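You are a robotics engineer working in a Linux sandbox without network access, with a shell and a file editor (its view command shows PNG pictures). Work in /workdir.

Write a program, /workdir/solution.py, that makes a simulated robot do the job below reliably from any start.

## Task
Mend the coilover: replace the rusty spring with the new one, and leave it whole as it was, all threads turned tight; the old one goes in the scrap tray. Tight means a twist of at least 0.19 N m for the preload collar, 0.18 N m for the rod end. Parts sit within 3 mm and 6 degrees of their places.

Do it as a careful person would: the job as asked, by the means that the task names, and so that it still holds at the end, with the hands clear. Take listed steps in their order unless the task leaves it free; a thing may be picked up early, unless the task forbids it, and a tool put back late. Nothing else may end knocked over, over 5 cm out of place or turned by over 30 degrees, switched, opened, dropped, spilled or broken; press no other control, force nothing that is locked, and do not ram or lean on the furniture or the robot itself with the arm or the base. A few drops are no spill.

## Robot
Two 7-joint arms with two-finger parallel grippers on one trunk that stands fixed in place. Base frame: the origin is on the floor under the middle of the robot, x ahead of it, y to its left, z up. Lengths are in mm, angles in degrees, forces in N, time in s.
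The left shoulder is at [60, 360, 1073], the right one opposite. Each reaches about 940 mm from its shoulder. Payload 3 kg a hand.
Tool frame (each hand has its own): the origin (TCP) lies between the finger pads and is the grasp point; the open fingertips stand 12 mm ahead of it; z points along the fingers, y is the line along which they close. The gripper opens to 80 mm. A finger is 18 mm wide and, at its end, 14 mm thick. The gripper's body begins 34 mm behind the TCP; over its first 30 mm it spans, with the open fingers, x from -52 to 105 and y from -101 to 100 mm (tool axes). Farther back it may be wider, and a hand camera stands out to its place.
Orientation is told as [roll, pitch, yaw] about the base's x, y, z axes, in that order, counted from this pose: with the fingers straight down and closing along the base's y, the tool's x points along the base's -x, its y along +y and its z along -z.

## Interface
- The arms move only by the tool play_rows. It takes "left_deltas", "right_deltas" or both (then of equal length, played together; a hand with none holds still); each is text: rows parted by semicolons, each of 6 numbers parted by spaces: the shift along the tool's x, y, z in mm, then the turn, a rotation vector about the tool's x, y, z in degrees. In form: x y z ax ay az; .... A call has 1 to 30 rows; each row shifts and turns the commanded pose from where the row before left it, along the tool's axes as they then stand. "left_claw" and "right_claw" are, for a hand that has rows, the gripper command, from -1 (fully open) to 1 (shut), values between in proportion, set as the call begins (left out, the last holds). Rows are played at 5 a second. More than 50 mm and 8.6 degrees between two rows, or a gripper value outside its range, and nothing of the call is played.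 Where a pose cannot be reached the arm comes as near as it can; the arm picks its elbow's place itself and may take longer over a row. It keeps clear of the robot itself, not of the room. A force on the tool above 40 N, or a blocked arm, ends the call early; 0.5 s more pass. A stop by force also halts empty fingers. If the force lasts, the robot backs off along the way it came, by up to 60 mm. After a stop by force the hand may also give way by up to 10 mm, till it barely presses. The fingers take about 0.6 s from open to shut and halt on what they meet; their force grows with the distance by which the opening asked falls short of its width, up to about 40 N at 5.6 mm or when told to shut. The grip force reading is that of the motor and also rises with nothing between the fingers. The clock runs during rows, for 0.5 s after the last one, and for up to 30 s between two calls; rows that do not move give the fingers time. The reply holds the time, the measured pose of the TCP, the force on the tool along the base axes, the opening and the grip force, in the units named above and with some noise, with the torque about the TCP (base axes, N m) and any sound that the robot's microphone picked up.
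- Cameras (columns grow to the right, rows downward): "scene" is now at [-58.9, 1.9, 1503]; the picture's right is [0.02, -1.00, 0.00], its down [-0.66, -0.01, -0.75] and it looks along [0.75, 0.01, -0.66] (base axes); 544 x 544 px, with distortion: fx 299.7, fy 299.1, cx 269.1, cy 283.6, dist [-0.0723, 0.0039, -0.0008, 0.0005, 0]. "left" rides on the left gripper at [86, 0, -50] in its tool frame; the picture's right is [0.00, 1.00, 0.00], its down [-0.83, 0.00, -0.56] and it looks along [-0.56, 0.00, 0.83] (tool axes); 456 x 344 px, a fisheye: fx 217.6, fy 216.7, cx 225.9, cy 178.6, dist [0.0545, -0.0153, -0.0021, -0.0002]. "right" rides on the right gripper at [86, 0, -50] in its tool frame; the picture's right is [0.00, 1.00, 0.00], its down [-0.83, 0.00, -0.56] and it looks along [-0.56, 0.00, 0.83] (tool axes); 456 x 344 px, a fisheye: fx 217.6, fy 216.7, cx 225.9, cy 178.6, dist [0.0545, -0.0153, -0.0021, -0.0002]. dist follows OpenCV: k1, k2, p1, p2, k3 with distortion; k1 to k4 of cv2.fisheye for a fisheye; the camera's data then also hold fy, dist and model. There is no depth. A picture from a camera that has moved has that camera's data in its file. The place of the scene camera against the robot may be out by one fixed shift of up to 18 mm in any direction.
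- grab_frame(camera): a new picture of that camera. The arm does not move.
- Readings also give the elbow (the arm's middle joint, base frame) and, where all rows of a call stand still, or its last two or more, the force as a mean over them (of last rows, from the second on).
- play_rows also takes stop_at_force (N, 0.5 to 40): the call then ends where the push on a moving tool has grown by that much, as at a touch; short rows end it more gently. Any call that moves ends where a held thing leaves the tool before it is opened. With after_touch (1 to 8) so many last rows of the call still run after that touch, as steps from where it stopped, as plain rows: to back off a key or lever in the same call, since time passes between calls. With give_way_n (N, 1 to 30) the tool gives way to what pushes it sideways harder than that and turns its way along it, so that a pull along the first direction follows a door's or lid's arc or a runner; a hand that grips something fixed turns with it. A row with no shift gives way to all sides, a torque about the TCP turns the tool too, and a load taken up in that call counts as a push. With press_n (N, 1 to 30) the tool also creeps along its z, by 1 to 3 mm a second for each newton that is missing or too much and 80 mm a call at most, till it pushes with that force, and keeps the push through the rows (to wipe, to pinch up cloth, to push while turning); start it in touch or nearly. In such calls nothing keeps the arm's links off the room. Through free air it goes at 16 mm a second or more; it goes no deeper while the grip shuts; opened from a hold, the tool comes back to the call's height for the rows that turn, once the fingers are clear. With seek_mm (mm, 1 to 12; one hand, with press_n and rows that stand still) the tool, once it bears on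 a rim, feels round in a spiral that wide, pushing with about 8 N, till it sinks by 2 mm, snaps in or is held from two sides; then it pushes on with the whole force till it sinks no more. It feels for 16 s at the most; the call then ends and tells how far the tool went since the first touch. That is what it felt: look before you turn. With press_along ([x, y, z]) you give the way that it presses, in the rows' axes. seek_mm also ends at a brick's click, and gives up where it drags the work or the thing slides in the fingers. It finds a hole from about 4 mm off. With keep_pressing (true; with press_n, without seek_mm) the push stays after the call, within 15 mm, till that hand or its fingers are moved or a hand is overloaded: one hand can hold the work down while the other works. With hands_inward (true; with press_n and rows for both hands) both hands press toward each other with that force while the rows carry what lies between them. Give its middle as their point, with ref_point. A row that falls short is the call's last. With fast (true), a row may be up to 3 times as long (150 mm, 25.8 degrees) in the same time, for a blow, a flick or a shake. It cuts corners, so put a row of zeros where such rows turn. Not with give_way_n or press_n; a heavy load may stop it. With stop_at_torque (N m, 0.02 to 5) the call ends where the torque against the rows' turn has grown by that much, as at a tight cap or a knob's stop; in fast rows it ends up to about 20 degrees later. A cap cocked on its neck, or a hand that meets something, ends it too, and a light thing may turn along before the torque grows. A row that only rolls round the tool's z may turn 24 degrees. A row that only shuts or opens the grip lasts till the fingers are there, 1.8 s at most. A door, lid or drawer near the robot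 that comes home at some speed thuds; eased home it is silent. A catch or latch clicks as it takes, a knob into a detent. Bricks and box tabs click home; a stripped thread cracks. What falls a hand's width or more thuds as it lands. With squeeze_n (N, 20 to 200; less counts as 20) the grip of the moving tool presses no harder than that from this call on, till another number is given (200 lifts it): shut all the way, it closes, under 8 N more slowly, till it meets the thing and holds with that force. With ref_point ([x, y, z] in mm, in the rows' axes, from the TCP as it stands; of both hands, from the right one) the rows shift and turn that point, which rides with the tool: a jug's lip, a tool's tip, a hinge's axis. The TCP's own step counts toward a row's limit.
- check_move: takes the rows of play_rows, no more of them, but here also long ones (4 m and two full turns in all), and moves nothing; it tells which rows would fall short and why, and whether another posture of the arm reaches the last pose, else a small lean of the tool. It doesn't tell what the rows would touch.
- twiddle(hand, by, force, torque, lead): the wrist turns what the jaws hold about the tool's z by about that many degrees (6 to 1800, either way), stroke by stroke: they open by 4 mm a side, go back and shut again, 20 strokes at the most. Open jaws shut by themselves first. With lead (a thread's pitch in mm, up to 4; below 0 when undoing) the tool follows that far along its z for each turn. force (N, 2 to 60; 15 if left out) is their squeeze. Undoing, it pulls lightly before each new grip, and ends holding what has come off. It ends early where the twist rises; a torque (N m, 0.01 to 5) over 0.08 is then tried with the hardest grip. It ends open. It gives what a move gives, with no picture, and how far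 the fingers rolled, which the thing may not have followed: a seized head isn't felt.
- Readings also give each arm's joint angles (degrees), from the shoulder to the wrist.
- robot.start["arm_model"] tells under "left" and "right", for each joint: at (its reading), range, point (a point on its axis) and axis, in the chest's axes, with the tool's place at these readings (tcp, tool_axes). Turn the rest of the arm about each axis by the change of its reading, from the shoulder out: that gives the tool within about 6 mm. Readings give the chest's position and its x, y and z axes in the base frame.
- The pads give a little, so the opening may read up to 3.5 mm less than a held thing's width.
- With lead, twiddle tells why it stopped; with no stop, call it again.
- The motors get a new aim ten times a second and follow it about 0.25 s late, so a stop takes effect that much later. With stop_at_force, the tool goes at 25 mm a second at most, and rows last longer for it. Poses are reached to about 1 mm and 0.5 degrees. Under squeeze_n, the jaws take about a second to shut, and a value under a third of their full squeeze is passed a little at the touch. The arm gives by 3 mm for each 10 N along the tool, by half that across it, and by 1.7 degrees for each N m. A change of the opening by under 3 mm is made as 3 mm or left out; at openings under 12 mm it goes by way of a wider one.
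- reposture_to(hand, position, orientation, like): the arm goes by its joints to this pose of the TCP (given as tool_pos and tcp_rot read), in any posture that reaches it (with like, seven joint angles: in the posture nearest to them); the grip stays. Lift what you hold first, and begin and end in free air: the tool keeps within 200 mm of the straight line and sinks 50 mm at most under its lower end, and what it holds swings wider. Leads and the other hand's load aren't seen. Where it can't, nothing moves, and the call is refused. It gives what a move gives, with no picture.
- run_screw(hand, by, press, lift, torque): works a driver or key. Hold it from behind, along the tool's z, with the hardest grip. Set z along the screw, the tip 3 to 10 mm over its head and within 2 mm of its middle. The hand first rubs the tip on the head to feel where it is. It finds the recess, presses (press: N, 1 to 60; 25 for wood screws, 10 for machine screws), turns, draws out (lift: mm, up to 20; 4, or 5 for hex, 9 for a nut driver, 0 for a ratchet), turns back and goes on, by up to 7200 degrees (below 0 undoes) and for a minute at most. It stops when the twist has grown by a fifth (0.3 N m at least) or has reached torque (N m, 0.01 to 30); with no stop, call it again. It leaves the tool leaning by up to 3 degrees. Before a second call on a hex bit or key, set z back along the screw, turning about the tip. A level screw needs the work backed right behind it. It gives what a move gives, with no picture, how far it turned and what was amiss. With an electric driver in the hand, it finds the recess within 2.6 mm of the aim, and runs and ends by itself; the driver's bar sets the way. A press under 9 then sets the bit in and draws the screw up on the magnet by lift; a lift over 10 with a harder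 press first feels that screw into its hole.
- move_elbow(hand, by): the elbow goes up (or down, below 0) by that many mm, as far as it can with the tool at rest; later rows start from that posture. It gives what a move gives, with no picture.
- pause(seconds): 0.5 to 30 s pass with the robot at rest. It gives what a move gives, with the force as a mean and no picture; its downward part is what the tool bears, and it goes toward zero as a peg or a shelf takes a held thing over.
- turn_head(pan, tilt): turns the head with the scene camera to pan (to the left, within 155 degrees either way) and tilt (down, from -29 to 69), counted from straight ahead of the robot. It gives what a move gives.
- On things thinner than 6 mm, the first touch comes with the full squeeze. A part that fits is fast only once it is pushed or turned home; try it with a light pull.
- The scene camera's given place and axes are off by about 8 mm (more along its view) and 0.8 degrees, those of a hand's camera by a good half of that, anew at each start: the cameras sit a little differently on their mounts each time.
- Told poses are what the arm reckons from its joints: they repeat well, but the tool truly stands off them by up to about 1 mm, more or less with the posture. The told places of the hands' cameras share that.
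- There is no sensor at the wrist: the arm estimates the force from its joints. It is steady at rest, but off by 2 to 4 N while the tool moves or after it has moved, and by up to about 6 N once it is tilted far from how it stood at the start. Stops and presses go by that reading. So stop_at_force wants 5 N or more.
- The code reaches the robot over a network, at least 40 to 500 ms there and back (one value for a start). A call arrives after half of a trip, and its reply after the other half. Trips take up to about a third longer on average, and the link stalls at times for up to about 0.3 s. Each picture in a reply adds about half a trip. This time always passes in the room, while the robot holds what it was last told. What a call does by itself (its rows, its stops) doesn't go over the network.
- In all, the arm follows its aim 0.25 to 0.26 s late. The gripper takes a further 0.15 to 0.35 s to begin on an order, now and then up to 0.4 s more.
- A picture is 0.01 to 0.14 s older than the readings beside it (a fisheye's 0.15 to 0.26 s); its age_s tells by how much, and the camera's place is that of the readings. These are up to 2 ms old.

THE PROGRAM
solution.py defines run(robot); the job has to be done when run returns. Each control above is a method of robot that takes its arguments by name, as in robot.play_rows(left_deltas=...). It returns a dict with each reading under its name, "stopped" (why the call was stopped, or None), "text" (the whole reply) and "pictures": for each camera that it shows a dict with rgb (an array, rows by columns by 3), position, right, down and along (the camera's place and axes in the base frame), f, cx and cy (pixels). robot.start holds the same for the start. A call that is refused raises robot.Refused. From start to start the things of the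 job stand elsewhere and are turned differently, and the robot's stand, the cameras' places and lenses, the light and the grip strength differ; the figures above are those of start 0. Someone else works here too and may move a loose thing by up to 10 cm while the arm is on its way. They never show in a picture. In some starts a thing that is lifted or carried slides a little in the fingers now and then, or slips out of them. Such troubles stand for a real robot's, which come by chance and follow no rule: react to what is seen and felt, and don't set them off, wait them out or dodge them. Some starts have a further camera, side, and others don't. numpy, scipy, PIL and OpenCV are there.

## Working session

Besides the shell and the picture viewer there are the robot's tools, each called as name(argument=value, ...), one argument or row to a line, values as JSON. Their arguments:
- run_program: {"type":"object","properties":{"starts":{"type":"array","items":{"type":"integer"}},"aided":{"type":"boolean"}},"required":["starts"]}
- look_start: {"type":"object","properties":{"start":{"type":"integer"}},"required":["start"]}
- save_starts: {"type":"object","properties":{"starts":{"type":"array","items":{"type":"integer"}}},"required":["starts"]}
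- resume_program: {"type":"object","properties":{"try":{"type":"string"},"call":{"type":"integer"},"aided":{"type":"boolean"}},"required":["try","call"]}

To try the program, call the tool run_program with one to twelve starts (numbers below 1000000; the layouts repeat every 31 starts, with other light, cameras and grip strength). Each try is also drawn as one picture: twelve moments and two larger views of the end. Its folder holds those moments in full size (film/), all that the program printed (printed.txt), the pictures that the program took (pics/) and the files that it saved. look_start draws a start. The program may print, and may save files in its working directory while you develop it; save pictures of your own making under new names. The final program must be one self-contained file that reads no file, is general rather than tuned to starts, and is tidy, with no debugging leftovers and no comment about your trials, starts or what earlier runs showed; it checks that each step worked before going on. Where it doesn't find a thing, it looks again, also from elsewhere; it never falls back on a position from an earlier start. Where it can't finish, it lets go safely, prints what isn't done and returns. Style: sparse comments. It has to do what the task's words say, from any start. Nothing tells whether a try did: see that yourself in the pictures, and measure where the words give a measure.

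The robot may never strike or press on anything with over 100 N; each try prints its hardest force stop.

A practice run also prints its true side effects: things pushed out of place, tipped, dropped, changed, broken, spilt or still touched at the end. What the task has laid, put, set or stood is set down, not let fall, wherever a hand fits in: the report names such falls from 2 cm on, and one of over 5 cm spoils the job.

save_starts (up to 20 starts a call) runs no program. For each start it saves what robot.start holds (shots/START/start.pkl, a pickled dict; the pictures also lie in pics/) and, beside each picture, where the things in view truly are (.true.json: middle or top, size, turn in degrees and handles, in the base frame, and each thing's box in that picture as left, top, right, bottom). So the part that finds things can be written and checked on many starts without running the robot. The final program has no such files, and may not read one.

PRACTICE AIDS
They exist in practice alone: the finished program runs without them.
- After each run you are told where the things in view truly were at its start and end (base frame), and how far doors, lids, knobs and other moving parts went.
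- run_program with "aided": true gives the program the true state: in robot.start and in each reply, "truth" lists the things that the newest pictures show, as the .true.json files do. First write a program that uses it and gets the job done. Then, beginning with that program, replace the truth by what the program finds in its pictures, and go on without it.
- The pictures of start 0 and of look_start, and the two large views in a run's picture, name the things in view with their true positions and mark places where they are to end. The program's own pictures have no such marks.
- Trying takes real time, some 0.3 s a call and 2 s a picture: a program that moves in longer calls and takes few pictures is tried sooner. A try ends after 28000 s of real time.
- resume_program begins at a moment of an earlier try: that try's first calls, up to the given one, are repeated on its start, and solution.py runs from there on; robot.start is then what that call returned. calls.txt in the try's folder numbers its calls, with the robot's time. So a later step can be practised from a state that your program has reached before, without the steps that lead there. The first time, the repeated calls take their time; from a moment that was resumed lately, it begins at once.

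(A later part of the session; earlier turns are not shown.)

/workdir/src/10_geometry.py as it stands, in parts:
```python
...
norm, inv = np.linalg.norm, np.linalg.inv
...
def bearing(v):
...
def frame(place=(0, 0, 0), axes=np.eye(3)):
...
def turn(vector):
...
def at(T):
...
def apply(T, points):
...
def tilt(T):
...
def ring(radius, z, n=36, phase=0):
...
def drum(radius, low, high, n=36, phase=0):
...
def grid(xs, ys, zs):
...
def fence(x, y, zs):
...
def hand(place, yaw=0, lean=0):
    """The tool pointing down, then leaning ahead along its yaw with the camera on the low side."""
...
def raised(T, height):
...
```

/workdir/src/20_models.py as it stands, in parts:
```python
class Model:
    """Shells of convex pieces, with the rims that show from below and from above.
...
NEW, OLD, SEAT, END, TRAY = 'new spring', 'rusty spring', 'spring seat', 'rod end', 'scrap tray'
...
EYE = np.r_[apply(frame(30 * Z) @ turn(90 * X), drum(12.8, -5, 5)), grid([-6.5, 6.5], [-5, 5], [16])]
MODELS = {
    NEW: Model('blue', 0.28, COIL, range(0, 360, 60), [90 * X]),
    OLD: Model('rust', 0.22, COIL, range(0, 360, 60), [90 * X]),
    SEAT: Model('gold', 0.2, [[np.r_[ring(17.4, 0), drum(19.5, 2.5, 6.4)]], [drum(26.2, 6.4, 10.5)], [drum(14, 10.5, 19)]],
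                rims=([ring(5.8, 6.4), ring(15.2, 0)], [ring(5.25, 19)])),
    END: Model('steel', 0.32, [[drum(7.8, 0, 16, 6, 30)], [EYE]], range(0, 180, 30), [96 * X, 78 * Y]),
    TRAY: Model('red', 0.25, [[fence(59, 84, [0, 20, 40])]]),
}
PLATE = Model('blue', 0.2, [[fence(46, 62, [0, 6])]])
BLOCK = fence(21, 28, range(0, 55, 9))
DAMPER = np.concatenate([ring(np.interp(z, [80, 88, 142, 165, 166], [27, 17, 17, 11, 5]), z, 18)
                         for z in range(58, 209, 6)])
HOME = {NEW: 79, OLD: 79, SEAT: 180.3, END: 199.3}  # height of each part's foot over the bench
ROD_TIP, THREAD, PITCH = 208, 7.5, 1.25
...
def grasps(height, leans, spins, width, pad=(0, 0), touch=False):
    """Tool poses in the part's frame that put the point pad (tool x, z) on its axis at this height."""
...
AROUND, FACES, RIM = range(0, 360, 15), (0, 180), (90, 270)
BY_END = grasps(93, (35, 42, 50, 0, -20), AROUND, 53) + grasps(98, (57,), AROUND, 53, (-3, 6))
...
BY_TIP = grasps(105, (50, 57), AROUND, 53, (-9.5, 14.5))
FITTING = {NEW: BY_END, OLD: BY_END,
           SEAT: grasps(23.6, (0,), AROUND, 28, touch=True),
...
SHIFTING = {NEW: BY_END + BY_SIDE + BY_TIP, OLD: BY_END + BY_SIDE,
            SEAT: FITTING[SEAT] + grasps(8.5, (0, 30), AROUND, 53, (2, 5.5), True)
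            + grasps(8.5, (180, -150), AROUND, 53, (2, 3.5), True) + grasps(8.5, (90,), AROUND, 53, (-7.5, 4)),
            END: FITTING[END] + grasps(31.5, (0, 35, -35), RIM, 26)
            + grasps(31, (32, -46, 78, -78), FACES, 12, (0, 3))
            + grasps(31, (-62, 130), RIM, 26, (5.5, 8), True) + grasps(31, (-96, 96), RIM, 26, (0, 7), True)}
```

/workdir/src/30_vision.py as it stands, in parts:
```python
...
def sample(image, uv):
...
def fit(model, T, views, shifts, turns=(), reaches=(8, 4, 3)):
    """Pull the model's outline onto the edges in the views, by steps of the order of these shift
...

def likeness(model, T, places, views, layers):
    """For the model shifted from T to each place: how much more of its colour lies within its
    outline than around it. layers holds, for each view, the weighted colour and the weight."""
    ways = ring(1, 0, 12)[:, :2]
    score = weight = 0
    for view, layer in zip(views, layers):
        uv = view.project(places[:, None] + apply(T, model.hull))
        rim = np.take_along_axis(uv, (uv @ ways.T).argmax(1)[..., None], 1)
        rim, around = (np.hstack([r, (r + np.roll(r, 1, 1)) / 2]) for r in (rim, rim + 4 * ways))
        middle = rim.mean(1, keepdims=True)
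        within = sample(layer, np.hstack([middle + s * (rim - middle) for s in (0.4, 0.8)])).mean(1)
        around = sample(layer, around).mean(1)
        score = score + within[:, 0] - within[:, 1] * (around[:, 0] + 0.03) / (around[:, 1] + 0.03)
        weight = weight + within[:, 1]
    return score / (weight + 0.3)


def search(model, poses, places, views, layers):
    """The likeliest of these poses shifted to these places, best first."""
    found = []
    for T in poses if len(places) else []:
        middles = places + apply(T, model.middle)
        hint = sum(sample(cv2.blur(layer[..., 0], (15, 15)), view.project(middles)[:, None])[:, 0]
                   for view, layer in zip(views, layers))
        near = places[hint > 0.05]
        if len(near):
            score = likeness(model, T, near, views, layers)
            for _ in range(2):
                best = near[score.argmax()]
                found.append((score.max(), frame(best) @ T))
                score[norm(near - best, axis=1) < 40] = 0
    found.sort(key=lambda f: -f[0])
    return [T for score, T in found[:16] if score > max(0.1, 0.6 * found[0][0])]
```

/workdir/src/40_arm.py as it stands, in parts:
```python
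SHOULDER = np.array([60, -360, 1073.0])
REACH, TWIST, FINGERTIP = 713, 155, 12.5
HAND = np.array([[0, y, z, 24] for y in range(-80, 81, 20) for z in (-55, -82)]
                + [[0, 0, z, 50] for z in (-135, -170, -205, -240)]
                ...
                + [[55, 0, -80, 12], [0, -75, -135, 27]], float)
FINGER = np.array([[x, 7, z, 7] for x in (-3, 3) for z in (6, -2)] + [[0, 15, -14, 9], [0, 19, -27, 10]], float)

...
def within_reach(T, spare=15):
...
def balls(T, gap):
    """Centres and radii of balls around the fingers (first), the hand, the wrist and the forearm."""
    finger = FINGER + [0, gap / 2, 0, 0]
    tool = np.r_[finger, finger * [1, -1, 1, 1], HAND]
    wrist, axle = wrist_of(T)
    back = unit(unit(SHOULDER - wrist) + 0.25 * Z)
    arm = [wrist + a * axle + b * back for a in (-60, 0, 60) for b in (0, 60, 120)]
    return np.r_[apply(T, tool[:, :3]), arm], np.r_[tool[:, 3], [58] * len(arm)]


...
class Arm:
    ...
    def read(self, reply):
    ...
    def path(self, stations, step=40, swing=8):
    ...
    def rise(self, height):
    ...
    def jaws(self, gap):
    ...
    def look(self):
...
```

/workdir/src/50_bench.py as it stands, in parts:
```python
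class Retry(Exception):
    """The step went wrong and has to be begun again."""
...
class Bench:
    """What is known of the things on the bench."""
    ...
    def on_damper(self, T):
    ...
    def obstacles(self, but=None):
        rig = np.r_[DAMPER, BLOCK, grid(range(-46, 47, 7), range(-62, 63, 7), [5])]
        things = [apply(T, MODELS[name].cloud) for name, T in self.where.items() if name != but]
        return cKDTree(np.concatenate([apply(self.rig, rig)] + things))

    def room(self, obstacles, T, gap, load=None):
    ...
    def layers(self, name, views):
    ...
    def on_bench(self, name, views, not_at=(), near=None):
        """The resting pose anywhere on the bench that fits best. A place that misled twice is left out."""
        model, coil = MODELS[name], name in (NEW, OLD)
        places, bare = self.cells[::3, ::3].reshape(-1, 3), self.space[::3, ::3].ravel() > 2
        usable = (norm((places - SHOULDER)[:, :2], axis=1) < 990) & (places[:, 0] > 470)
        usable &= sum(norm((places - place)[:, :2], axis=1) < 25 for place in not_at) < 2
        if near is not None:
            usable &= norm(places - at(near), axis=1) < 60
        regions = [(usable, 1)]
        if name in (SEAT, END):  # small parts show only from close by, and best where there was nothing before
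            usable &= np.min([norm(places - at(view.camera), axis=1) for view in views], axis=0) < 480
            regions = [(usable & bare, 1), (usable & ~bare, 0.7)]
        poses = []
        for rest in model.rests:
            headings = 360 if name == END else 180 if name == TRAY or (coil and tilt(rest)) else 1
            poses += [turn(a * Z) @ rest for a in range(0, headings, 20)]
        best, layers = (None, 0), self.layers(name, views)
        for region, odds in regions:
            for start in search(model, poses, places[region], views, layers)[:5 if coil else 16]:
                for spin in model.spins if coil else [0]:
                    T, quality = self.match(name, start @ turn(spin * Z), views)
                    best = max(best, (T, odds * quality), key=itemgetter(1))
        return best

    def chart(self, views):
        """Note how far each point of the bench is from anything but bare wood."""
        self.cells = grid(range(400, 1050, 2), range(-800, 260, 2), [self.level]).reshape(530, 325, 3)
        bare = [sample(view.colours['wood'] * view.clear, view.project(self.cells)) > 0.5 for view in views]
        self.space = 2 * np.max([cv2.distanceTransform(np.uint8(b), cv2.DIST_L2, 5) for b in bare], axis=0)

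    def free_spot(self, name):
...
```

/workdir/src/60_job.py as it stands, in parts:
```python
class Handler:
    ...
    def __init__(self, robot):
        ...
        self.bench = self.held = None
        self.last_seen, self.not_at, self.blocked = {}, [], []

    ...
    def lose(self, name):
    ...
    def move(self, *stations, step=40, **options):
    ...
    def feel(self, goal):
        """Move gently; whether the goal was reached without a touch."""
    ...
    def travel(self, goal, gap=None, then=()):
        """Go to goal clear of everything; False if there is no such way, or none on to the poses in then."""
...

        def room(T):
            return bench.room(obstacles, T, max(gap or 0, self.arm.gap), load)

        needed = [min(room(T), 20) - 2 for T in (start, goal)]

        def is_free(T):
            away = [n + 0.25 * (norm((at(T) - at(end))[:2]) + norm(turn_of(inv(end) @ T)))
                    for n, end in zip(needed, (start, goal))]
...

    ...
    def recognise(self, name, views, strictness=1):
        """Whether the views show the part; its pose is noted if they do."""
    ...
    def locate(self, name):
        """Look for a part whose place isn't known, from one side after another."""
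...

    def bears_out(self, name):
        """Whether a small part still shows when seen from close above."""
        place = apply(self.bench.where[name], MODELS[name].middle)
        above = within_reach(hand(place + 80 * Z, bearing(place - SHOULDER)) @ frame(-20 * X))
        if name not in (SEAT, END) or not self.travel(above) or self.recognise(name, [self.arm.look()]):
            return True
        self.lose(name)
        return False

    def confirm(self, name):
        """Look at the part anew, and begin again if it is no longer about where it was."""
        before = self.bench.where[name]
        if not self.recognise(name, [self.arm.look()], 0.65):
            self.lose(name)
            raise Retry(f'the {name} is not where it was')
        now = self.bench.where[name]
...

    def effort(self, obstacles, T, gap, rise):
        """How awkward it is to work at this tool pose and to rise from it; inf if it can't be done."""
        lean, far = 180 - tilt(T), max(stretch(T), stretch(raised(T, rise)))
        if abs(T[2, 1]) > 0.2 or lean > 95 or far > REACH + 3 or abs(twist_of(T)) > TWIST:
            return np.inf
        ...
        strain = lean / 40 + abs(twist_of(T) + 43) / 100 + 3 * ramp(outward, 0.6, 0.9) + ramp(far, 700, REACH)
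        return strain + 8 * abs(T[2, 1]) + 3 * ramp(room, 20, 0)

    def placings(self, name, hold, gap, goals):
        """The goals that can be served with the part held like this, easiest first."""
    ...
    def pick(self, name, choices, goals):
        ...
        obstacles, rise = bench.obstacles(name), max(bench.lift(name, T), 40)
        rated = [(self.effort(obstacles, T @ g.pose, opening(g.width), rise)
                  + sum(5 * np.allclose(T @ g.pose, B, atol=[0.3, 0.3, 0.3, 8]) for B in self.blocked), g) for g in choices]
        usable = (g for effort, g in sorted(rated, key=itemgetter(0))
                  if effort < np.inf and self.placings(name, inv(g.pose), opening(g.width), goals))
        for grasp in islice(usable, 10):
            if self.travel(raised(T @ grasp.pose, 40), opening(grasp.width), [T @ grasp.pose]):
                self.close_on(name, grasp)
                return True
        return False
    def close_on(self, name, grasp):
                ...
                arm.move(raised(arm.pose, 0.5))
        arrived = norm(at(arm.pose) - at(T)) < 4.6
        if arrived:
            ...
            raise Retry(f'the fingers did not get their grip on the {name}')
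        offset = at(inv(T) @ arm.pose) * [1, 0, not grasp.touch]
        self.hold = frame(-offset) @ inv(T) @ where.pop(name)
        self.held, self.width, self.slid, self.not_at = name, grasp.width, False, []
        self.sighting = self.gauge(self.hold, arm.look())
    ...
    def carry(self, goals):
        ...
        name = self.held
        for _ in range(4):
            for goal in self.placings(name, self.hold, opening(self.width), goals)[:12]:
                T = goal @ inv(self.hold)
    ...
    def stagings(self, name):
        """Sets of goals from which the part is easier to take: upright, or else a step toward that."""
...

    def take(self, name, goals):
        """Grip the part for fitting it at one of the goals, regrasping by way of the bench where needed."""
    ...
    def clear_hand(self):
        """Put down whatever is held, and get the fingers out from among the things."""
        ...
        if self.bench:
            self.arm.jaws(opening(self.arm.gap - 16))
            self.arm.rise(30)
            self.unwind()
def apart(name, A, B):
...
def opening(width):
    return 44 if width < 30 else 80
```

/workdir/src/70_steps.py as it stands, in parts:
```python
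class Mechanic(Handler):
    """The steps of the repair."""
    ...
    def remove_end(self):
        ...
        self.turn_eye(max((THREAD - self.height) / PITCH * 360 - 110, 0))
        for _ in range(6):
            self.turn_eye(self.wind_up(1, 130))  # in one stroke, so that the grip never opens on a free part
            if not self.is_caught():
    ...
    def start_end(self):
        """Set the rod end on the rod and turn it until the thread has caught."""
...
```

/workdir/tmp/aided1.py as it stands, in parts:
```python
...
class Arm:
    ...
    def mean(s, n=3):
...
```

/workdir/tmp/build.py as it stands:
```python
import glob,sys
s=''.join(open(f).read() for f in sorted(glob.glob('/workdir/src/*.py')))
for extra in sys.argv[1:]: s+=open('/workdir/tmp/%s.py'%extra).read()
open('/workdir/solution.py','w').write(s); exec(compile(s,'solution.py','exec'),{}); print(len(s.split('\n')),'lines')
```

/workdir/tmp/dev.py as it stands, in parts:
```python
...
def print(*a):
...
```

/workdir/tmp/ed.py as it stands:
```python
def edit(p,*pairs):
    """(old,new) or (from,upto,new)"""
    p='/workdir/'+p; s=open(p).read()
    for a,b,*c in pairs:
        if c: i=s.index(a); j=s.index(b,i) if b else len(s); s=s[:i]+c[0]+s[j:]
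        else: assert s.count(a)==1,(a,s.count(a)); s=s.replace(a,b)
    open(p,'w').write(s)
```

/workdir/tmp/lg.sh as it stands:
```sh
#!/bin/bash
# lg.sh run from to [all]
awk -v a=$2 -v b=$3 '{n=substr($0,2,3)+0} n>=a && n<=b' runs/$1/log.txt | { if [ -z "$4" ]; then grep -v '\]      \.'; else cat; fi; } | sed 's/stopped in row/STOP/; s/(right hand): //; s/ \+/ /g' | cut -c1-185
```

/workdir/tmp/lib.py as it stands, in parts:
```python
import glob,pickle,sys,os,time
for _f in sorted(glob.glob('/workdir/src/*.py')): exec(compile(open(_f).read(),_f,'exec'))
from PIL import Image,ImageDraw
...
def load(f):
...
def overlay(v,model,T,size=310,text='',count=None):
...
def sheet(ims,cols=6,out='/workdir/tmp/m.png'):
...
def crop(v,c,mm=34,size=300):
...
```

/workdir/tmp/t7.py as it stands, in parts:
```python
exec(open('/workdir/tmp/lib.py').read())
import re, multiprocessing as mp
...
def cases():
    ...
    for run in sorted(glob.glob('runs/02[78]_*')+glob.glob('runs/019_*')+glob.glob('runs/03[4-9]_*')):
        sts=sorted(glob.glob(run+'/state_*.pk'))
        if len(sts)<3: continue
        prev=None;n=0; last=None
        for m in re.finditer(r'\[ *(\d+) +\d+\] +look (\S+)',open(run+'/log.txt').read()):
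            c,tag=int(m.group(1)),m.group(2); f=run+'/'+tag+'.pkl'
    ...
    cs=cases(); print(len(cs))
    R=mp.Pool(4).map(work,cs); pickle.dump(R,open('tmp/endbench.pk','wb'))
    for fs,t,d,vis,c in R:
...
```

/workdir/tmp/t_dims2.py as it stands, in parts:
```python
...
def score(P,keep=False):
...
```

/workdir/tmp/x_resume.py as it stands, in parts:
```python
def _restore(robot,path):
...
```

View /workdir/tmp/m.png

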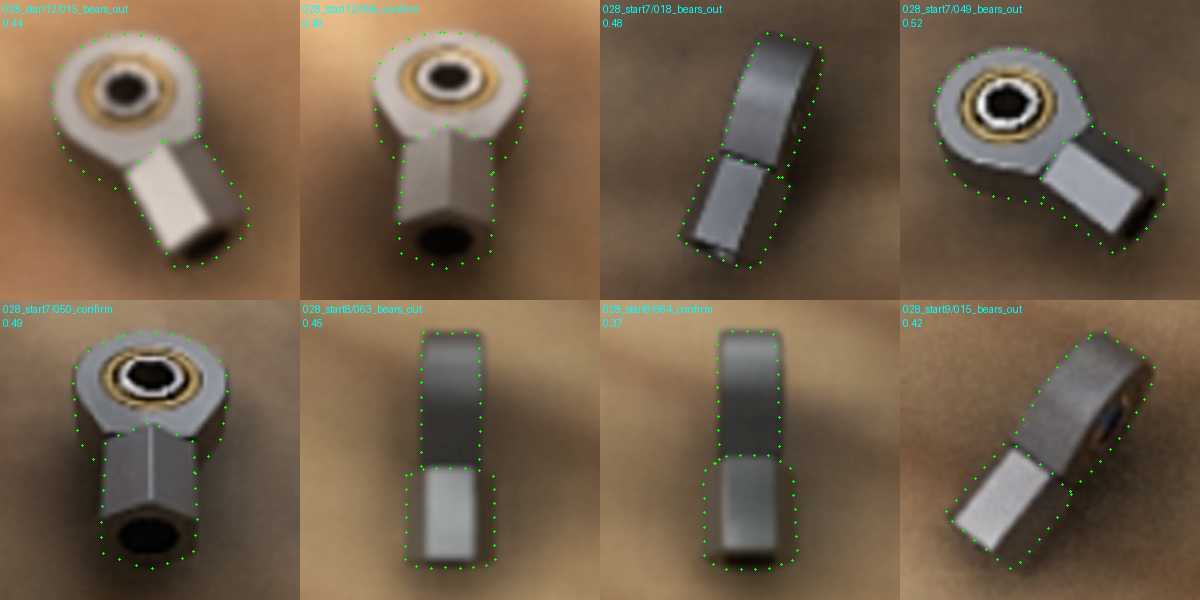

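```bash
cd /workdir; cat > tmp/t9.py <<'E'
import sys,glob
src=''.join(open(f).read() for f in sorted(glob.glob('/workdir/src/*.py')))
exec(open('/workdir/tmp/lib.py').read())
var=sys.argv[1]
if 'f' in var: src=src.replace("[[drum(7.8, 0, 16, 6, 30)], [EYE]]","[[drum(7.8, 0, 16, 6, 30)], [EYE], [EYE[EYE[:, 1] > 0]], [EYE[EYE[:, 1] < 0]]]")
if 'm' in var: src=src.replace("found[:16]","found[:40]").replace("[:5 if coil else 16]","[:5 if coil else 40]").replace("headings = 360 if name == END else","headings = (360 if tilt(rest) else 180) if name == END else")
exec(src); cv2.setNumThreads(1)
R=pickle.load(open('tmp/endbench.pk','rb')); M=MODELS[END]; out={0:[],1:[]}; t0=time.process_time()
for fs,t,d,vis,c in R:
    if len(fs)==1 and not(d[0]<160 and vis[0]>0): continue
    run=os.path.dirname(fs[0]); n=[int(l[1:4]) for l in open(run+'/log.txt') if os.path.basename(fs[-1])[:-4] in l][0]
    st=[s for s in sorted(glob.glob(run+'/state_*.pk')) if int(s[-6:-3])<n][-1]
    _,bb,trim=pickle.load(open(st,'rb')); b=Bench(bb['rig']); b.__dict__.update(bb); b.where.pop(END,None)
    views=[load(f) for f in fs]; C=[]; om=b.match
    def match(n,T,v):
        T,q=om(n,T,v); C.append((q,T)); return T,q
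    b.match=match; T,q=b.on_bench(END,views)
    rest=M.rests[1 if t['tilt']>90 else 2]
    G,gq=max((om(END,frame([*t['centre'][:2],b.level])@turn((t['yaw']+a)*Z)@rest,views) for a in (0,180)),key=lambda r:r[1])
    good=lambda T:apart(END,T,G)<5 and abs(tilt(T)-tilt(G))<8
    out[len(fs)-1].append((good(T),q,gq,max([x[0] for x in C if not good(x[1])]+[0])))
for k,o in out.items():
    o=np.array(o,float); print(var,k+1,'views: right %d of %d'%(o[:,0].sum(),len(o)),'true q',np.percentile(o[:,2],[0,10,50]),'wrong',np.percentile(o[:,3],[50,90,100]),'margin',np.percentile(o[:,2]-o[:,3],[0,10,25,50]))
print('cpu',time.process_time()-t0)
E
export OMP_NUM_THREADS=1; (python3 tmp/t9.py o; python3 tmp/t9.py m) & (python3 tmp/t9.py f; python3 tmp/t9.py fm); wait
```

```text
o 1 views: right 15 of 24 true q [0.23 0.33 0.42] wrong [0.31 0.42 0.8 ] margin [-0.38 -0.05  0.04  0.12]
o 2 views: right 16 of 21 true q [0.35 0.38 0.48] wrong [0.4  0.48 0.66] margin [-0.13 -0.02 -0.    0.03]
cpu 76.59335890199999
f 1 views: right 15 of 24 true q [0.28 0.31 0.44] wrong [0.3  0.42 0.57] margin [-0.21 -0.07  0.05  0.12]
f 2 views: right 17 of 21 true q [0.39 0.41 0.49] wrong [0.39 0.49 0.56] margin [-0.04  0.    0.02  0.06]
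cpu 87.299785288
m 1 views: right 18 of 24 true q [0.23 0.33 0.42] wrong [0.32 0.61 0.8 ] margin [-0.38 -0.21  0.04  0.09]
m 2 views: right 16 of 21 true q [0.35 0.38 0.48] wrong [0.4  0.48 0.66] margin [-0.13 -0.02 -0.    0.03]
cpu 125.937482248
fm 1 views: right 18 of 24 true q [0.28 0.31 0.44] wrong [0.31 0.51 0.71] margin [-0.36 -0.13  0.05  0.1 ]
fm 2 views: right 17 of 21 true q [0.39 0.41 0.49] wrong [0.39 0.49 0.56] margin [-0.04  0.    0.02  0.06]
cpu 152.27176439899998
```

```bash
cd /workdir; cat > tmp/e1.py <<'E'
exec(open('tmp/ed.py').read())
edit('src/20_models.py',
("    END: Model('steel', 0.32, [[drum(7.8, 0, 16, 6, 30)], [EYE]], range(0, 180, 30), [96 * X, 78 * Y]),",
 "    END: Model('steel', 0.32, [[drum(7.8, 0, 16, 6, 30)], [EYE], [EYE[EYE[:, 1] > 0]], [EYE[EYE[:, 1] < 0]]],\n               range(0, 180, 30), [96 * X, 78 * Y]),"))
edit('src/30_vision.py',
("                found.append((score.max(), frame(best) @ T))\n","""                close = best + grid(range(-4, 5, 2), range(-4, 5, 2), [0])
                finer = likeness(model, T, close, views, layers)
                found.append((finer.max(), frame(close[finer.argmax()]) @ T))
"""))
edit('src/50_bench.py',
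("            headings = 360 if name == END else","        best, layers =","""            lying = tilt(rest) > 0
            headings = {END: 180 + 180 * lying, TRAY: 180}.get(name, 180 if lying else 1)
            poses += [turn(a * Z) @ rest for a in range(0, headings, 20)]
"""))
E
grep -q "finer" src/30_vision.py || python3 tmp/e1.py
cat > tmp/t5.py <<'E'
exec(open('/workdir/tmp/lib.py').read())
d,bb,trim=pickle.load(open('runs/034_start1/state_201.pk','rb')); b=Bench(bb['rig']); b.__dict__.update(bb)
vs=[load('runs/034_start1/%s*.pkl'%t) for t in ('045','079','074','083','085','012','046','050')]
for h in (5,6,7,8,9,10,11):
    print(h,[ '%.2f'%fit(Model('blue',.2,[[fence(x,y,[0,h])],[fence(x,y,[h])]]),b.rig,vs,[.5*X,.5*Y],[],(3,))[1] for x,y in ((45,60),(46,62),(47,63))])
E
export OMP_NUM_THREADS=1; python3 tmp/t5.py & python3 tmp/t9.py o; wait
```

```text
5 ['0.23', '0.29', '0.26']
6 ['0.26', '0.35', '0.32']
7 ['0.30', '0.40', '0.36']
8 ['0.35', '0.45', '0.37']
9 ['0.38', '0.48', '0.35']
10 ['0.40', '0.44', '0.32']
11 ['0.39', '0.37', '0.26']
o 1 views: right 17 of 24 true q [0.28 0.31 0.44] wrong [0.3  0.46 0.53] margin [-0.19 -0.09  0.06  0.13]
o 2 views: right 19 of 21 true q [0.39 0.41 0.49] wrong [0.38 0.49 0.56] margin [-0.05  0.    0.01  0.05]
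cpu 101.993450933
```

```bash
cd /workdir; cat > tmp/t10.py <<'E'
exec(open('/workdir/tmp/lib.py').read())
R=pickle.load(open('tmp/endbench.pk','rb')); M=MODELS[END]; ims=[]
for fs,t,d,vis,c in R:
    if not(len(fs)==1 and d[0]<160 and vis[0]>0): continue
    run=os.path.dirname(fs[0]); n=[int(l[1:4]) for l in open(run+'/log.txt') if os.path.basename(fs[-1])[:-4] in l][0]
    st=[s for s in sorted(glob.glob(run+'/state_*.pk')) if int(s[-6:-3])<n][-1]
    _,bb,trim=pickle.load(open(st,'rb')); b=Bench(bb['rig']); b.__dict__.update(bb); b.where.pop(END,None)
    v=load(fs[0]); rest=M.rests[1 if t['tilt']>90 else 2]
    G,gq=max((b.match(END,frame([*t['centre'][:2],b.level])@turn((t['yaw']+a)*Z)@rest,[v]) for a in (0,180)),key=lambda r:r[1])
    T,q=b.on_bench(END,[v],(),G)
    if not(apart(END,T,G)<5 and abs(tilt(T)-tilt(G))<8):
        L=b.layers(END,[v]); lk=[likeness(M,P,np.zeros((1,3)),[v],L)[0] for P in (G,T)]
        print(v.name,d,'true q %.2f like %.2f | found q %.2f like %.2f apart %.0f tilt %.0f/%.0f'%(gq,lk[0],q,lk[1],apart(END,T,G),tilt(G),tilt(T)))
        a=overlay(v,M,T,200,'',50); v.picture=dict(v.picture,rgb=np.uint8(255*np.dstack([L[0][...,0]]*2+[np.maximum(L[0][...,0],.5-L[0][...,1]/2)]))); ims.append((a,overlay(v,M,G,200,'',50)))
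sheet([i[0] for i in ims]+[i[1] for i in ims],len(ims))
E
OMP_NUM_THREADS=1 python3 tmp/t10.py
```

```text
028_start12/057_confirm [103] true q 0.29 like 0.30 | found q 0.26 like 0.28 apart 16 tilt 96/96
028_start7/050_confirm [128] true q 0.48 like 0.42 | found q 0.31 like 0.32 apart 13 tilt 96/96
028_start7/056_confirm [128] true q 0.49 like 0.45 | found q 0.26 like 0.39 apart 13 tilt 96/96
028_start9/070_confirm [90] true q 0.36 like 0.48 | found q 0.36 like 0.48 apart 59 tilt 78/78
```

View /workdir/tmp/m.png

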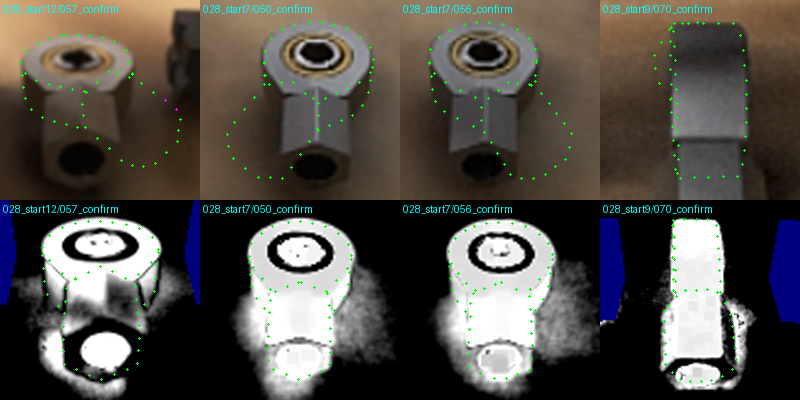

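```bash
cd /workdir; cat > tmp/e1.py <<'E'
exec(open('tmp/ed.py').read())
edit('src/20_models.py',
("[[fence(46, 62, [0, 6])]])","[[fence(46, 62, [0, 10])]])"),
("HOME = {NEW: 79","RIG = np.r_[DAMPER, BLOCK, grid(np.linspace(-46, 46, 19), np.linspace(-62, 62, 25), [4, 10])]\nHOME = {NEW: 79"),
("FITTING = {NEW: BY_END,","""LENGTHWISE = [g._replace(pose=inv(rest) @ g.pose) for rest, spins in zip(MODELS[END].rests[1:], (FACES, RIM))
              for g in grasps(6, (0,), spins, 43, (0, 6), True) + grasps(10, (-40, 40), spins, 43, (0, 8), True)]
FITTING = {NEW: BY_END,"""),
("END: FITTING[END] + grasps(31.5, (0, 35, -35), RIM, 26)","END: FITTING[END] + LENGTHWISE + grasps(31.5, (0, 35, -35), RIM, 26)"))
edit('src/30_vision.py',("found[:16]","found"))
edit('src/40_arm.py',("REACH, TWIST, FINGERTIP = 713, 155, 12.5\n","REACH, TWIST, FINGERTIP, CAMERA = 713, 155, 12.5, (86, 0, -50)\n"),
("[[x, 7, z, 7] for x in (-3, 3) for z in (6, -2)]","[[x, 7, z, 7.5] for x in (-4, 4) for z in (6, -2)]"))
edit('src/50_bench.py',
("        rig = np.r_[DAMPER, BLOCK, grid(range(-46, 47, 7), range(-62, 63, 7), [5])]\n",""),
("[apply(self.rig, rig)] + things","[apply(self.rig, RIG)] + things"),
("axis=1) < 60","axis=1) < 30"),
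("[:5 if coil else 16]","[:5 if coil else 16 if near is None else 40]"),
("        bare = [sample(view","        self.cells[(abs(apply(inv(self.rig), self.cells))[..., :2] < [46, 62]).all(2), 2] += 10\n        bare = [sample(view"))
edit('src/60_job.py',
("""        needed = [min(room(T), 20) - 2 for T in (start, goal)]
""","""        needed = [min(room(T), 20) - 2 for T in (start, goal)]
        if needed[1] < -6:
            return False
"""),
("    def bears_out(self, name):","    def confirm(self",'''    def bears_out(self, name):
        """Whether a small part still shows when seen from close above."""
        if name not in (SEAT, END):
            return True
        place, obstacles = apply(self.bench.where[name], MODELS[name].middle), self.bench.obstacles(name)
        poses = [within_reach(hand(place, yaw, lean) @ frame([-20, 0, -back]))
                 for lean, back in ((0, 80), (30, 80), (0, 200)) for yaw in AROUND]
        above = min(poses, key=lambda T: self.effort(obstacles, T, self.arm.gap, 0) + 5 * is_hidden(place, T, obstacles)
                    + norm(at(T) - place) / 30)
        if not self.travel(above) or self.recognise(name, [self.arm.look()], 0.85):
            return True
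        self.lose(name)
        return False

'''),
("""        rated = [(self.effort(obstacles, T @ g.pose, opening(g.width), rise)
                  + sum(5 * np.allclose(T @ g.pose, B, atol=[0.3, 0.3, 0.3, 8]) for B in self.blocked), g) for g in choices]
        usable = (g for effort, g in sorted(rated, key=itemgetter(0))
                  if effort < np.inf and self.placings(name, inv(g.pose), opening(g.width), goals))
""","""
        def cost(grasp):
            tool = T @ grasp.pose
            failures = sum(np.allclose(tool, tried, atol=[0.3, 0.3, 0.3, 8]) for tried in self.failed)
            hidden = not bench.on_damper(T) and is_hidden(apply(T, MODELS[name].middle), raised(tool, 40), obstacles)
            return self.effort(obstacles, tool, opening(grasp.width), rise) + 5 * failures + 3 * hidden

        usable = (g for g in sorted(choices, key=cost)
                  if cost(g) < np.inf and self.placings(name, inv(g.pose), opening(g.width), goals))
"""),
("""                self.close_on(name, grasp)
""","""                self.failed.append(T @ grasp.pose)
                self.close_on(name, grasp)
                self.failed, self.not_at = [], []
"""),
("self.last_seen, self.not_at, self.blocked =","self.last_seen, self.not_at, self.failed ="),
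("        arrived = norm(at(arm.pose)","        offset = at(inv(T)","""        if norm(at(arm.pose) - at(T)) > 4.6:
            arm.rise(30)
            self.bears_out(name)
            raise Retry(f'the fingers do not get down to the {name}')
        arm.jaws(0)
        if not -4 < arm.gap - grasp.width < 1.5:
            arm.jaws(opening(grasp.width))
            self.lose(name)
            raise Retry(f'the fingers did not get their grip on the {name}')
"""),
("self.held, self.width, self.slid, self.not_at = name, grasp.width, False, []","self.held, self.width, self.slid = name, grasp.width, False"),
("    return 44 if width < 30 else 80\n",'''    return float(np.interp(width, [26, 28, 43, 53], [36, 44, 54, 80]))


def is_hidden(place, tool, obstacles):
    return obstacles.query(np.linspace(apply(tool, CAMERA), place, 25)[:-3])[0].min() < 10
'''),
("            self.arm.jaws(opening(self.arm.gap - 16))\n","            self.arm.jaws(max(36, self.arm.gap + 3))\n"))
edit('src/70_steps.py',("places, views, layers):\n            T, quality","places, views, layers)[:16]:\n            T, quality") if False else ("class Mechanic","class Mechanic"))
E
grep -q LENGTHWISE src/20_models.py || python3 tmp/e1.py; python3 tmp/build.py dev
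cat > tmp/t11.py <<'E'
exec(open('/workdir/tmp/lib.py').read())
d,bb,trim=pickle.load(open('runs/034_start1/state_201.pk','rb')); b=Bench(bb['rig']); b.__dict__.update(bb)
m=Mechanic.__new__(Mechanic); m.__dict__.update(d); m.bench=b; b.where.pop(END)
name={'e':END,'s':SEAT}[sys.argv[1]]; b.where.pop(name,None)
st=list(m.stagings(name)); obs=b.obstacles(name)
G=[g for g in SHIFTING[name] if any(m.placings(name,inv(g.pose),opening(g.width),s) for s in st)]
for rest in MODELS[END].rests[1:] if name==END else [np.eye(4),MODELS[SEAT].flip]:
  print('tilt',round(tilt(rest)),'cols dy -150..150')
  for dx in range(-120,91,30):
    row=[]
    for dy in range(-150,151,30):
        p=at(b.rig)+[dx,dy,10*(abs(dx)<46 and abs(dy)<62)]; n=k=0
        for h in range(0,360,40) if name==END else [0]:
            T=frame(p)@turn(h*Z)@rest
            ok=[g for g in G if m.effort(obs,T@g.pose,opening(g.width),40)<np.inf]
            n+=bool(ok); k+=any(g.width!=43 for g in ok)
        row.append('%d%d'%(k,n))
    print('%4d'%dx,*row)
E
OMP_NUM_THREADS=1 python3 tmp/t11.py e; OMP_NUM_THREADS=1 python3 tmp/t11.py s
```

```text
1445 lines
tilt 96 cols dy -150..150
-120 99 99 99 99 99 89 99 99 99 99 99
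 -90 99 99 99 89 89 79 89 79 99 79 79
 -60 99 99 69 37 12 12 12 37 68 58 25
 -30 99 79 48 66 22 00 22 45 25 11 00
   0 99 89 37 44 00 00 00 00 00 00 00
  30 99 79 37 34 00 00 00 00 00 00 00
  60 68 45 11 00 00 00 00 00 00 00 00
  90 58 45 11 00 00 00 00 00 00 00 00
tilt 78 cols dy -150..150
-120 99 99 99 99 99 79 99 99 99 99 99
 -90 99 99 89 89 79 79 69 79 79 79 69
 -60 99 99 79 36 24 22 24 35 68 59 25
 -30 99 89 37 46 22 00 22 35 25 11 00
   0 99 79 46 34 00 00 00 00 00 00 00
  30 99 89 37 12 00 00 00 00 00 00 00
  60 35 22 11 00 00 00 00 00 00 00 00
  90 35 34 11 00 00 00 00 00 00 00 00
tilt 0 cols dy -150..150
-120 11 11 11 11 11 11 11 11 11 11 11
 -90 11 11 11 11 11 11 11 11 11 11 11
 -60 11 11 11 11 11 11 11 11 11 11 11
 -30 11 11 11 11 00 00 00 11 11 00 11
   0 11 11 11 00 00 00 00 11 00 00 00
  30 11 11 11 00 00 00 00 00 00 00 00
  60 11 11 11 00 00 00 00 00 00 00 00
  90 11 11 11 00 00 00 00 00 00 00 00
tilt 180 cols dy -150..150
-120 11 11 11 11 11 11 11 11 11 11 11
 -90 11 11 11 11 11 11 11 11 11 11 11
 -60 11 11 11 11 11 11 11 11 11 11 11
 -30 11 11 11 11 00 00 00 11 11 00 11
   0 11 11 11 11 00 00 00 11 00 00 00
  30 11 11 11 11 00 00 00 00 00 00 00
  60 11 11 11 00 00 00 00 00 00 00 00
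  90 11 11 11 00 00 00 00 00 00 00 00
```

```bash
cd /workdir; cat > tmp/x_lab.py <<'E'

def _run(robot):
    m=_restore(robot,'/workdir/runs/034_start1/state_201.pk'); m.last_seen[END]=m.bench.where.pop(END)
    for k in range(4):
        try:
            if k: m.clear_hand()
            m.start_end(); break
        except Retry as e: print(e)
E
python3 tmp/build.py dev x_resume x_lab
```

```text
1456 lines
```

resume_program(
  try="034_start1",
  call=201,
  aided=true,
)

```text
start 1: the program ran to its end; ended at 625 s after 109 calls; force stops 1, the hardest at 46 N; side effects: none; picture: runs/035_start1/film.png
truly, at the start (base frame, mm): damper middle [808.0, -130.0, 850.0], turned -90.0 degrees; spring guide middle [808.0, -130.0, 822.0], turned -89.0 degrees; bump stop middle [808.0, -130.0, 893.0], turned -90.0 degrees; spring middle [676.0, -203.0, 793.0], turned -172.0 degrees; top spring seat middle [808.0, -130.0, 929.0], turned -90.0 degrees; preload collar middle [808.0, -130.0, 810.0], turned -90.0 degrees; rod end middle [808.0, -130.0, 960.0], turned -90.0 degrees; rusty spring middle [808.0, -130.0, 872.0], turned -90.0 degrees; scrap top [822.0, 85.0, 744.0], turned -90.0 degrees
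truly, at the end (base frame, mm): damper middle [808.0, -130.0, 850.0], turned -89.0 degrees; spring guide middle [809.0, -129.0, 822.0], turned -89.0 degrees; bump stop middle [808.0, -130.0, 894.0], turned -91.0 degrees; spring middle [809.0, -130.0, 872.0], turned -167.0 degrees; top spring seat middle [809.0, -130.0, 929.0], turned -86.0 degrees; preload collar middle [808.0, -130.0, 810.0], turned -89.0 degrees; rod end middle [778.0, -37.0, 747.0], turned -138.0 degrees; rusty spring middle [811.0, 66.0, 797.0], turned -79.0 degrees; scrap top [822.0, 85.0, 744.0], turned -90.0 degrees; scrap tray middle [822.0, 85.0, 760.0], turned -90.0 degrees; damper rest middle [958.0, 243.0, 756.0], turned -90.0 degrees; leaflet middle [1153.0, 80.0, 873.0], turned -98.0 degrees; peg board middle [793.0, -420.0, 749.0], turned -90.0 degrees
no grip on the rod end is within reach
no grip on the rod end is within reach
the rod end is nowhere to be seen
no grip on the rod end is within reach
```

```bash
cd /workdir; bash tmp/lg.sh 035_start1 0 24 all | grep -v "look " | sed 's/stops so far.*at [0-9]* N//' | cut -c1-130; cat > tmp/t5.py <<'E'
exec(open('/workdir/tmp/lib.py').read())
fs=sorted(glob.glob('runs/034_start1/film/*')); print(fs[:3],Image.open(fs[0]).size)
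ims=[]
for k in (1,6,8,10):
    i=Image.open(fs[k]); w=i.size[0]; ims.append(i.crop((int(w*.25),int(w*.12),int(w*.8),int(w*.62))).resize((440,400),Image.LANCZOS))
sheet(ims,4)
E
python3 tmp/t5.py
```

```text
[ 2 359] . [706.1, -47.7, 999.4] [0.0, -8.2, 25.7] F [-0.3, -0.6, 0.4] Tz -0.02 gap 79.9 q [ -8 37 42 89 -29 57 16] 
[ 5 363] . [776.2, -86.1, 1000.1] [0.2, -8.0, 95.5] F [-0.1, 0.0, 0.3] Tz 0.02 gap 79.9 q [ -8 55 50 61 -32 76 -63] 
[ 6 363] on_bench rod end q 0.35 [778.9 -36.8 746.6] yaw 47 tilt 96 ERR [ 0.9 0.2 -0.4] (yaw -138 tilt 96)
[ 8 370] . [771.7, -28.0, 882.2] [-0.3, 0.0, 60.3] F [-0.2, 0.0, 1.0] Tz -0.12 gap 79.9 q [ 6 65 38 54 -36 71 -23] 
[ 9 372] . [770.8, -28.3, 826.4] [0.1, 0.2, 59.9] F [0.2, -0.1, 0.9] Tz -0.09 gap 79.9 q [ 7 69 36 53 -37 67 -22] 
[ 10 372] match rod end q 0.48 [779.4 -35.8 746.6] yaw 42 tilt 96 ERR [ 1.4 1.2 -0.4] (yaw -138 tilt 96)
[ 10 372] on_bench rod end q 0.49 [779.2 -36. 747.1] yaw 42 tilt 96 ERR [1.2 1. 0.1] (yaw -138 tilt 96)
[ 10 372] free_spot [630. -50. 739.9]
[ 10 372] >>> no grip on the rod end is within reach
[ 11 376] . [770.7, -28.2, 826.5] [0.1, 0.2, 59.9] F [0.1, -0.2, 1.0] Tz -0.09 gap 79.9 q [ 7 69 36 53 -37 67 -22] 
[ 12 378] . [771.0, -27.6, 856.3] [0.1, 0.2, 59.9] F [-1.7, -0.9, -1.3] Tz -0.02 gap 79.9 q [ 7 67 37 53 -36 69 -22] 
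[ 14 381] . [701.8, -51.2, 1000.6] [0.1, -8.0, 25.7] F [0.0, 0.5, -0.3] Tz -0.1 gap 79.9 q [ -8 36 42 90 -28 56 16] 
[ 17 385] . [772.3, -89.6, 999.6] [-0.1, -8.2, 96.0] F [-0.9, 0.8, 0.3] Tz -0.04 gap 79.9 q [-11 54 52 64 -33 74 -62] 
[ 18 385] on_bench rod end q 0.41 [779. -36.9 746.9] yaw 45 tilt 96 ERR [ 1. 0.1 -0.1] (yaw -138 tilt 96)
[ 20 392] . [771.7, -27.7, 881.6] [-0.1, -0.2, 59.9] F [0.0, -0.2, 0.8] Tz -0.15 gap 79.9 q [ 6 64 37 54 -35 70 -22] 
[ 21 394] . [770.6, -28.4, 827.3] [0.0, 0.4, 59.9] F [-0.4, -0.8, -1.2] Tz -0.03 gap 79.9 q [ 6 70 38 53 -39 68 -22] 
[ 22 394] match rod end q 0.47 [779.5 -36.1 746.9] yaw 42 tilt 96 ERR [ 1.5 0.9 -0.1] (yaw -138 tilt 96)
[ 22 394] on_bench rod end q 0.47 [779.4 -36.2 747.1] yaw 42 tilt 96 ERR [1.4 0.8 0.1] (yaw -138 tilt 96)
[ 22 394] free_spot [630. -50. 739.9]
[ 22 394] >>> no grip on the rod end is within reach
[ 23 397] . [770.6, -28.4, 827.4] [0.0, 0.4, 59.9] F [-0.5, -0.6, -1.2] Tz -0.04 gap 79.9 q [ 6 70 38 53 -39 68 -22] 
[ 24 399] . [770.6, -28.2, 857.4] [0.0, 0.4, 59.9] F [0.1, 0.8, -1.1] Tz -0.04 gap 79.9 q [ 6 67 38 54 -38 70 -22] 
['runs/034_start1/film/00_0s.png', 'runs/034_start1/film/01_28s.png', 'runs/034_start1/film/02_70s.png'] (640, 400)
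```

View /workdir/tmp/m.png

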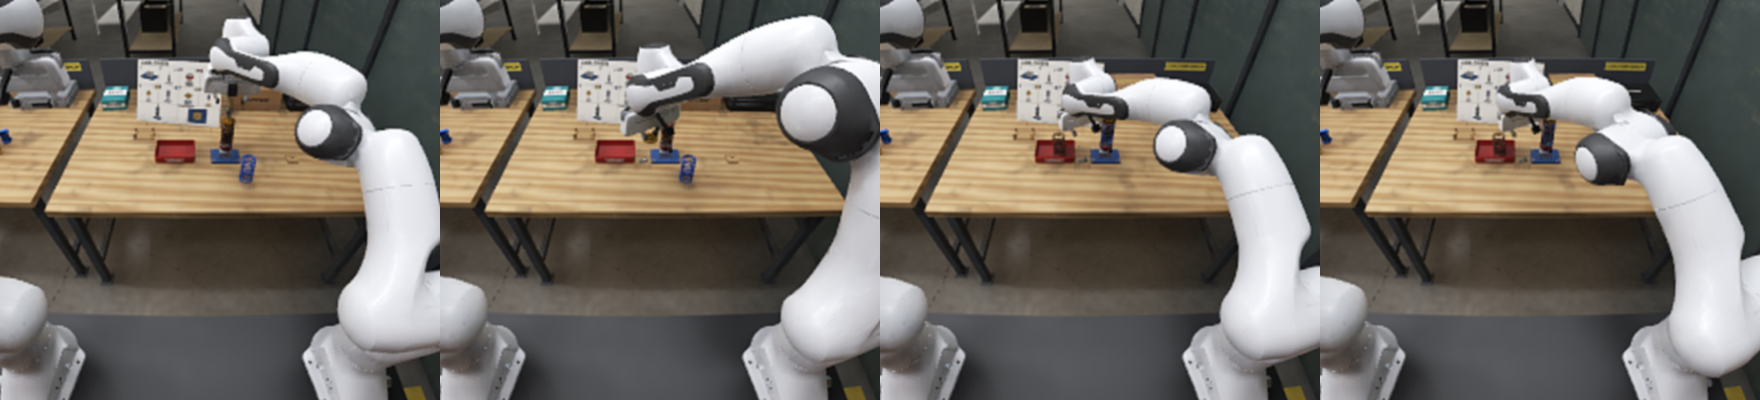

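```bash
cd /workdir; cat > tmp/e1.py <<'E'
exec(open('tmp/ed.py').read())
edit('src/20_models.py',("LENGTHWISE = [","FITTING = {",""),(" + LENGTHWISE",""))
edit('src/40_arm.py',("for a in (-60, 0, 60)","for a in (-10, 25, 60)"))
edit('src/60_job.py',
("def effort(self, obstacles, T, gap, rise):","def effort(self, obstacles, T, gap, rise, askew=0.2):"),
("if abs(T[2, 1]) > 0.2 or","if abs(T[2, 1]) > askew or"),
("strain + 8 * abs(T[2, 1]) +","strain + 1.6 * abs(T[2, 1]) / askew +"),
("    def take(self, name, goals):",'''    def strokes(self, name):
        """Tool poses behind the part, each with a shift that pushes it toward open ground; the best first."""
        bench, points = self.bench, apply(self.bench.where[name], MODELS[name].points)
        everything, others = bench.obstacles(), bench.obstacles(name)
        foot = np.r_[points.mean(0)[:2], points[:, 2].min()]
        walls = cKDTree(others.data[others.data[:, 2] > foot[2] + 3, :2])
        leans = np.r_[[0 * Z], ring(20, 0, 8), ring(35, 0, 10), ring(48, 0, 12)]
        tips = [frame(norm(lean) / 5 * Z) @ turn(lean) @ hand(FINGERTIP * Z, yaw) for lean in leans for yaw in AROUND[::2]]
        outward = bench.free_spot(name) - foot
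        for way in sorted(ring(1, 0, 24), key=lambda way: -way @ outward)[:16]:
            clearance = walls.query((foot + np.outer(range(0, 90, 10), way))[:, :2])[0]
            if clearance.min() < min(clearance[0], MODELS[name].points[:, 0].max()) - 2:
                continue
            behind = [frame(foot + (((points - foot) @ way).min() - gap) * way) @ tip for gap in (13, 24) for tip in tips]
            rated = [(self.effort(everything, T, 0, 40, 1), T) for T in behind]
            for length in (80, 50):
                able = [(effort + sum(self.effort(others, frame(s * length * way) @ T, 0, 40, 1) for s in (0.5, 1)), T)
                        for effort, T in rated if effort < np.inf]
                yield from ((T, length * way) for effort, T in sorted(able, key=itemgetter(0))[:2] if effort < np.inf)

    def rake(self, name):
        """Push a part that no grip can get at with the shut fingers; False if that can't be done either."""
        for T, shift in islice(self.strokes(name), 8):
            if self.travel(raised(T, 40), 0, [T, frame(shift) @ T]):
                self.feel(raised(T, -8))
                self.move(raised(self.arm.pose, 2))
                self.move(frame(shift) @ self.arm.pose, step=4, stop_at_force=10)
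                self.last_seen[name] = frame(at(self.arm.pose) - at(T)) @ self.bench.where.pop(name)
                self.move(frame(40 * Z - shift / 10) @ self.arm.pose, step=15)
                return True
        return False

    def take(self, name, goals):'''),
("""            else:
                self.lose(name)
                break
        raise Retry(f'no grip""","""            else:
                if not self.rake(name):
                    self.lose(name)
                    break
        raise Retry(f'no grip"""),
("        for _ in range(4):\n            self.locate(name)","        for _ in range(6):\n            self.locate(name)"),
("            return bench.room(obstacles, T, max(gap or 0, self.arm.gap), load)\n","""            widest = max(gap or 0, self.arm.gap)
            return bench.room(obstacles, T, widest if gap is None or norm(at(T) - at(start)) < 100 else gap, load)
"""))
E
grep -q "def rake" src/60_job.py || python3 tmp/e1.py; python3 tmp/build.py dev x_resume x_lab
cat > tmp/t12.py <<'E'
exec(open('/workdir/tmp/lib.py').read())
d,bb,trim=pickle.load(open('runs/034_start1/state_201.pk','rb')); b=Bench(bb['rig']); b.__dict__.update(bb)
m=Mechanic.__new__(Mechanic); m.__dict__.update(d); m.bench=b; b.where.pop(END)
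name={'e':END,'s':SEAT}[sys.argv[1]]; b.where.pop(name,None); out=''
for dx in range(-60,121,45):
    row=[]
    for dy in range(-135,136,45):
        p=at(b.rig)+[dx,dy,10*(abs(dx)<46 and abs(dy)<62)]
        b.where[name]=frame(p)@turn(40*Z)@MODELS[name].rests[name==END]
        s=next(m.strokes(name),None)
        row.append('    -     ' if s is None else '%4d/%d/%2d'%(bearing(s[1]),round(norm(s[1])),180-tilt(s[0])))
    out+='%4d '%dx+' '.join(row)+'\n'
print(name,time.process_time(),'\n'+out)
E
export OMP_NUM_THREADS=1; timeout 550 python3 tmp/t12.py e & timeout 550 python3 tmp/t12.py s; wait
```

```text
1488 lines
spring seat 42.569710111 
 -60  119/80/ 0  119/80/ 0  135/80/35  105/80/48  105/80/48  180/80/20 -105/80/48
 -15  135/80/ 0  180/80/20  180/80/35     -          -       165/80/20     -     
  30  150/80/20  180/80/20   44/50/35     -          -          -          -     
  75  150/80/35  180/50/35   90/50/20     -          -          -          -     
 120  119/50/48  105/50/48     -          -          -          -          -     

rod end 51.084647859 
 -60  119/80/ 0  119/80/ 0  135/80/20   90/80/35   90/80/35  180/80/20  150/80/20
 -15  135/80/ 0  150/80/20  150/80/35     -          -       180/80/20     -     
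  30  135/80/20  165/80/20  180/80/35     -          -          -          -     
  75  135/80/20  165/50/35  105/50/35     -          -          -          -     
 120  119/50/48  105/50/48     -          -          -          -          -     
```

resume_program(
  try="034_start1",
  call=201,
  aided=true,
)

```text
start 1: the program ran to its end; ended at 624 s after 144 calls; force stops 0; side effects: none; picture: runs/036_start1/film.png
truly, at the start (base frame, mm): damper middle [808.0, -130.0, 850.0], turned -90.0 degrees; spring guide middle [808.0, -130.0, 822.0], turned -89.0 degrees; bump stop middle [808.0, -130.0, 893.0], turned -90.0 degrees; spring middle [676.0, -203.0, 793.0], turned -172.0 degrees; top spring seat middle [808.0, -130.0, 929.0], turned -90.0 degrees; preload collar middle [808.0, -130.0, 810.0], turned -90.0 degrees; rod end middle [808.0, -130.0, 960.0], turned -90.0 degrees; rusty spring middle [808.0, -130.0, 872.0], turned -90.0 degrees; scrap top [822.0, 85.0, 744.0], turned -90.0 degrees
truly, at the end (base frame, mm): damper middle [808.0, -130.0, 850.0], turned -89.0 degrees; spring guide middle [809.0, -130.0, 822.0], turned -89.0 degrees; bump stop middle [808.0, -130.0, 893.0], turned -91.0 degrees; spring middle [809.0, -130.0, 872.0], turned -168.0 degrees; top spring seat middle [809.0, -130.0, 929.0], turned -86.0 degrees; preload collar middle [808.0, -130.0, 810.0], turned -89.0 degrees; rod end middle [808.0, -130.0, 967.0], turned 85.0 degrees; rusty spring middle [811.0, 66.0, 797.0], turned -79.0 degrees; scrap top [822.0, 85.0, 744.0], turned -90.0 degrees; scrap tray middle [822.0, 85.0, 760.0], turned -90.0 degrees; peg board middle [793.0, -420.0, 749.0], turned -90.0 degrees; leaflet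 middle [1153.0, 80.0, 873.0], turned -98.0 degrees
the rod end slipped out of the fingers
the fingers did not get their grip on the rod end
```

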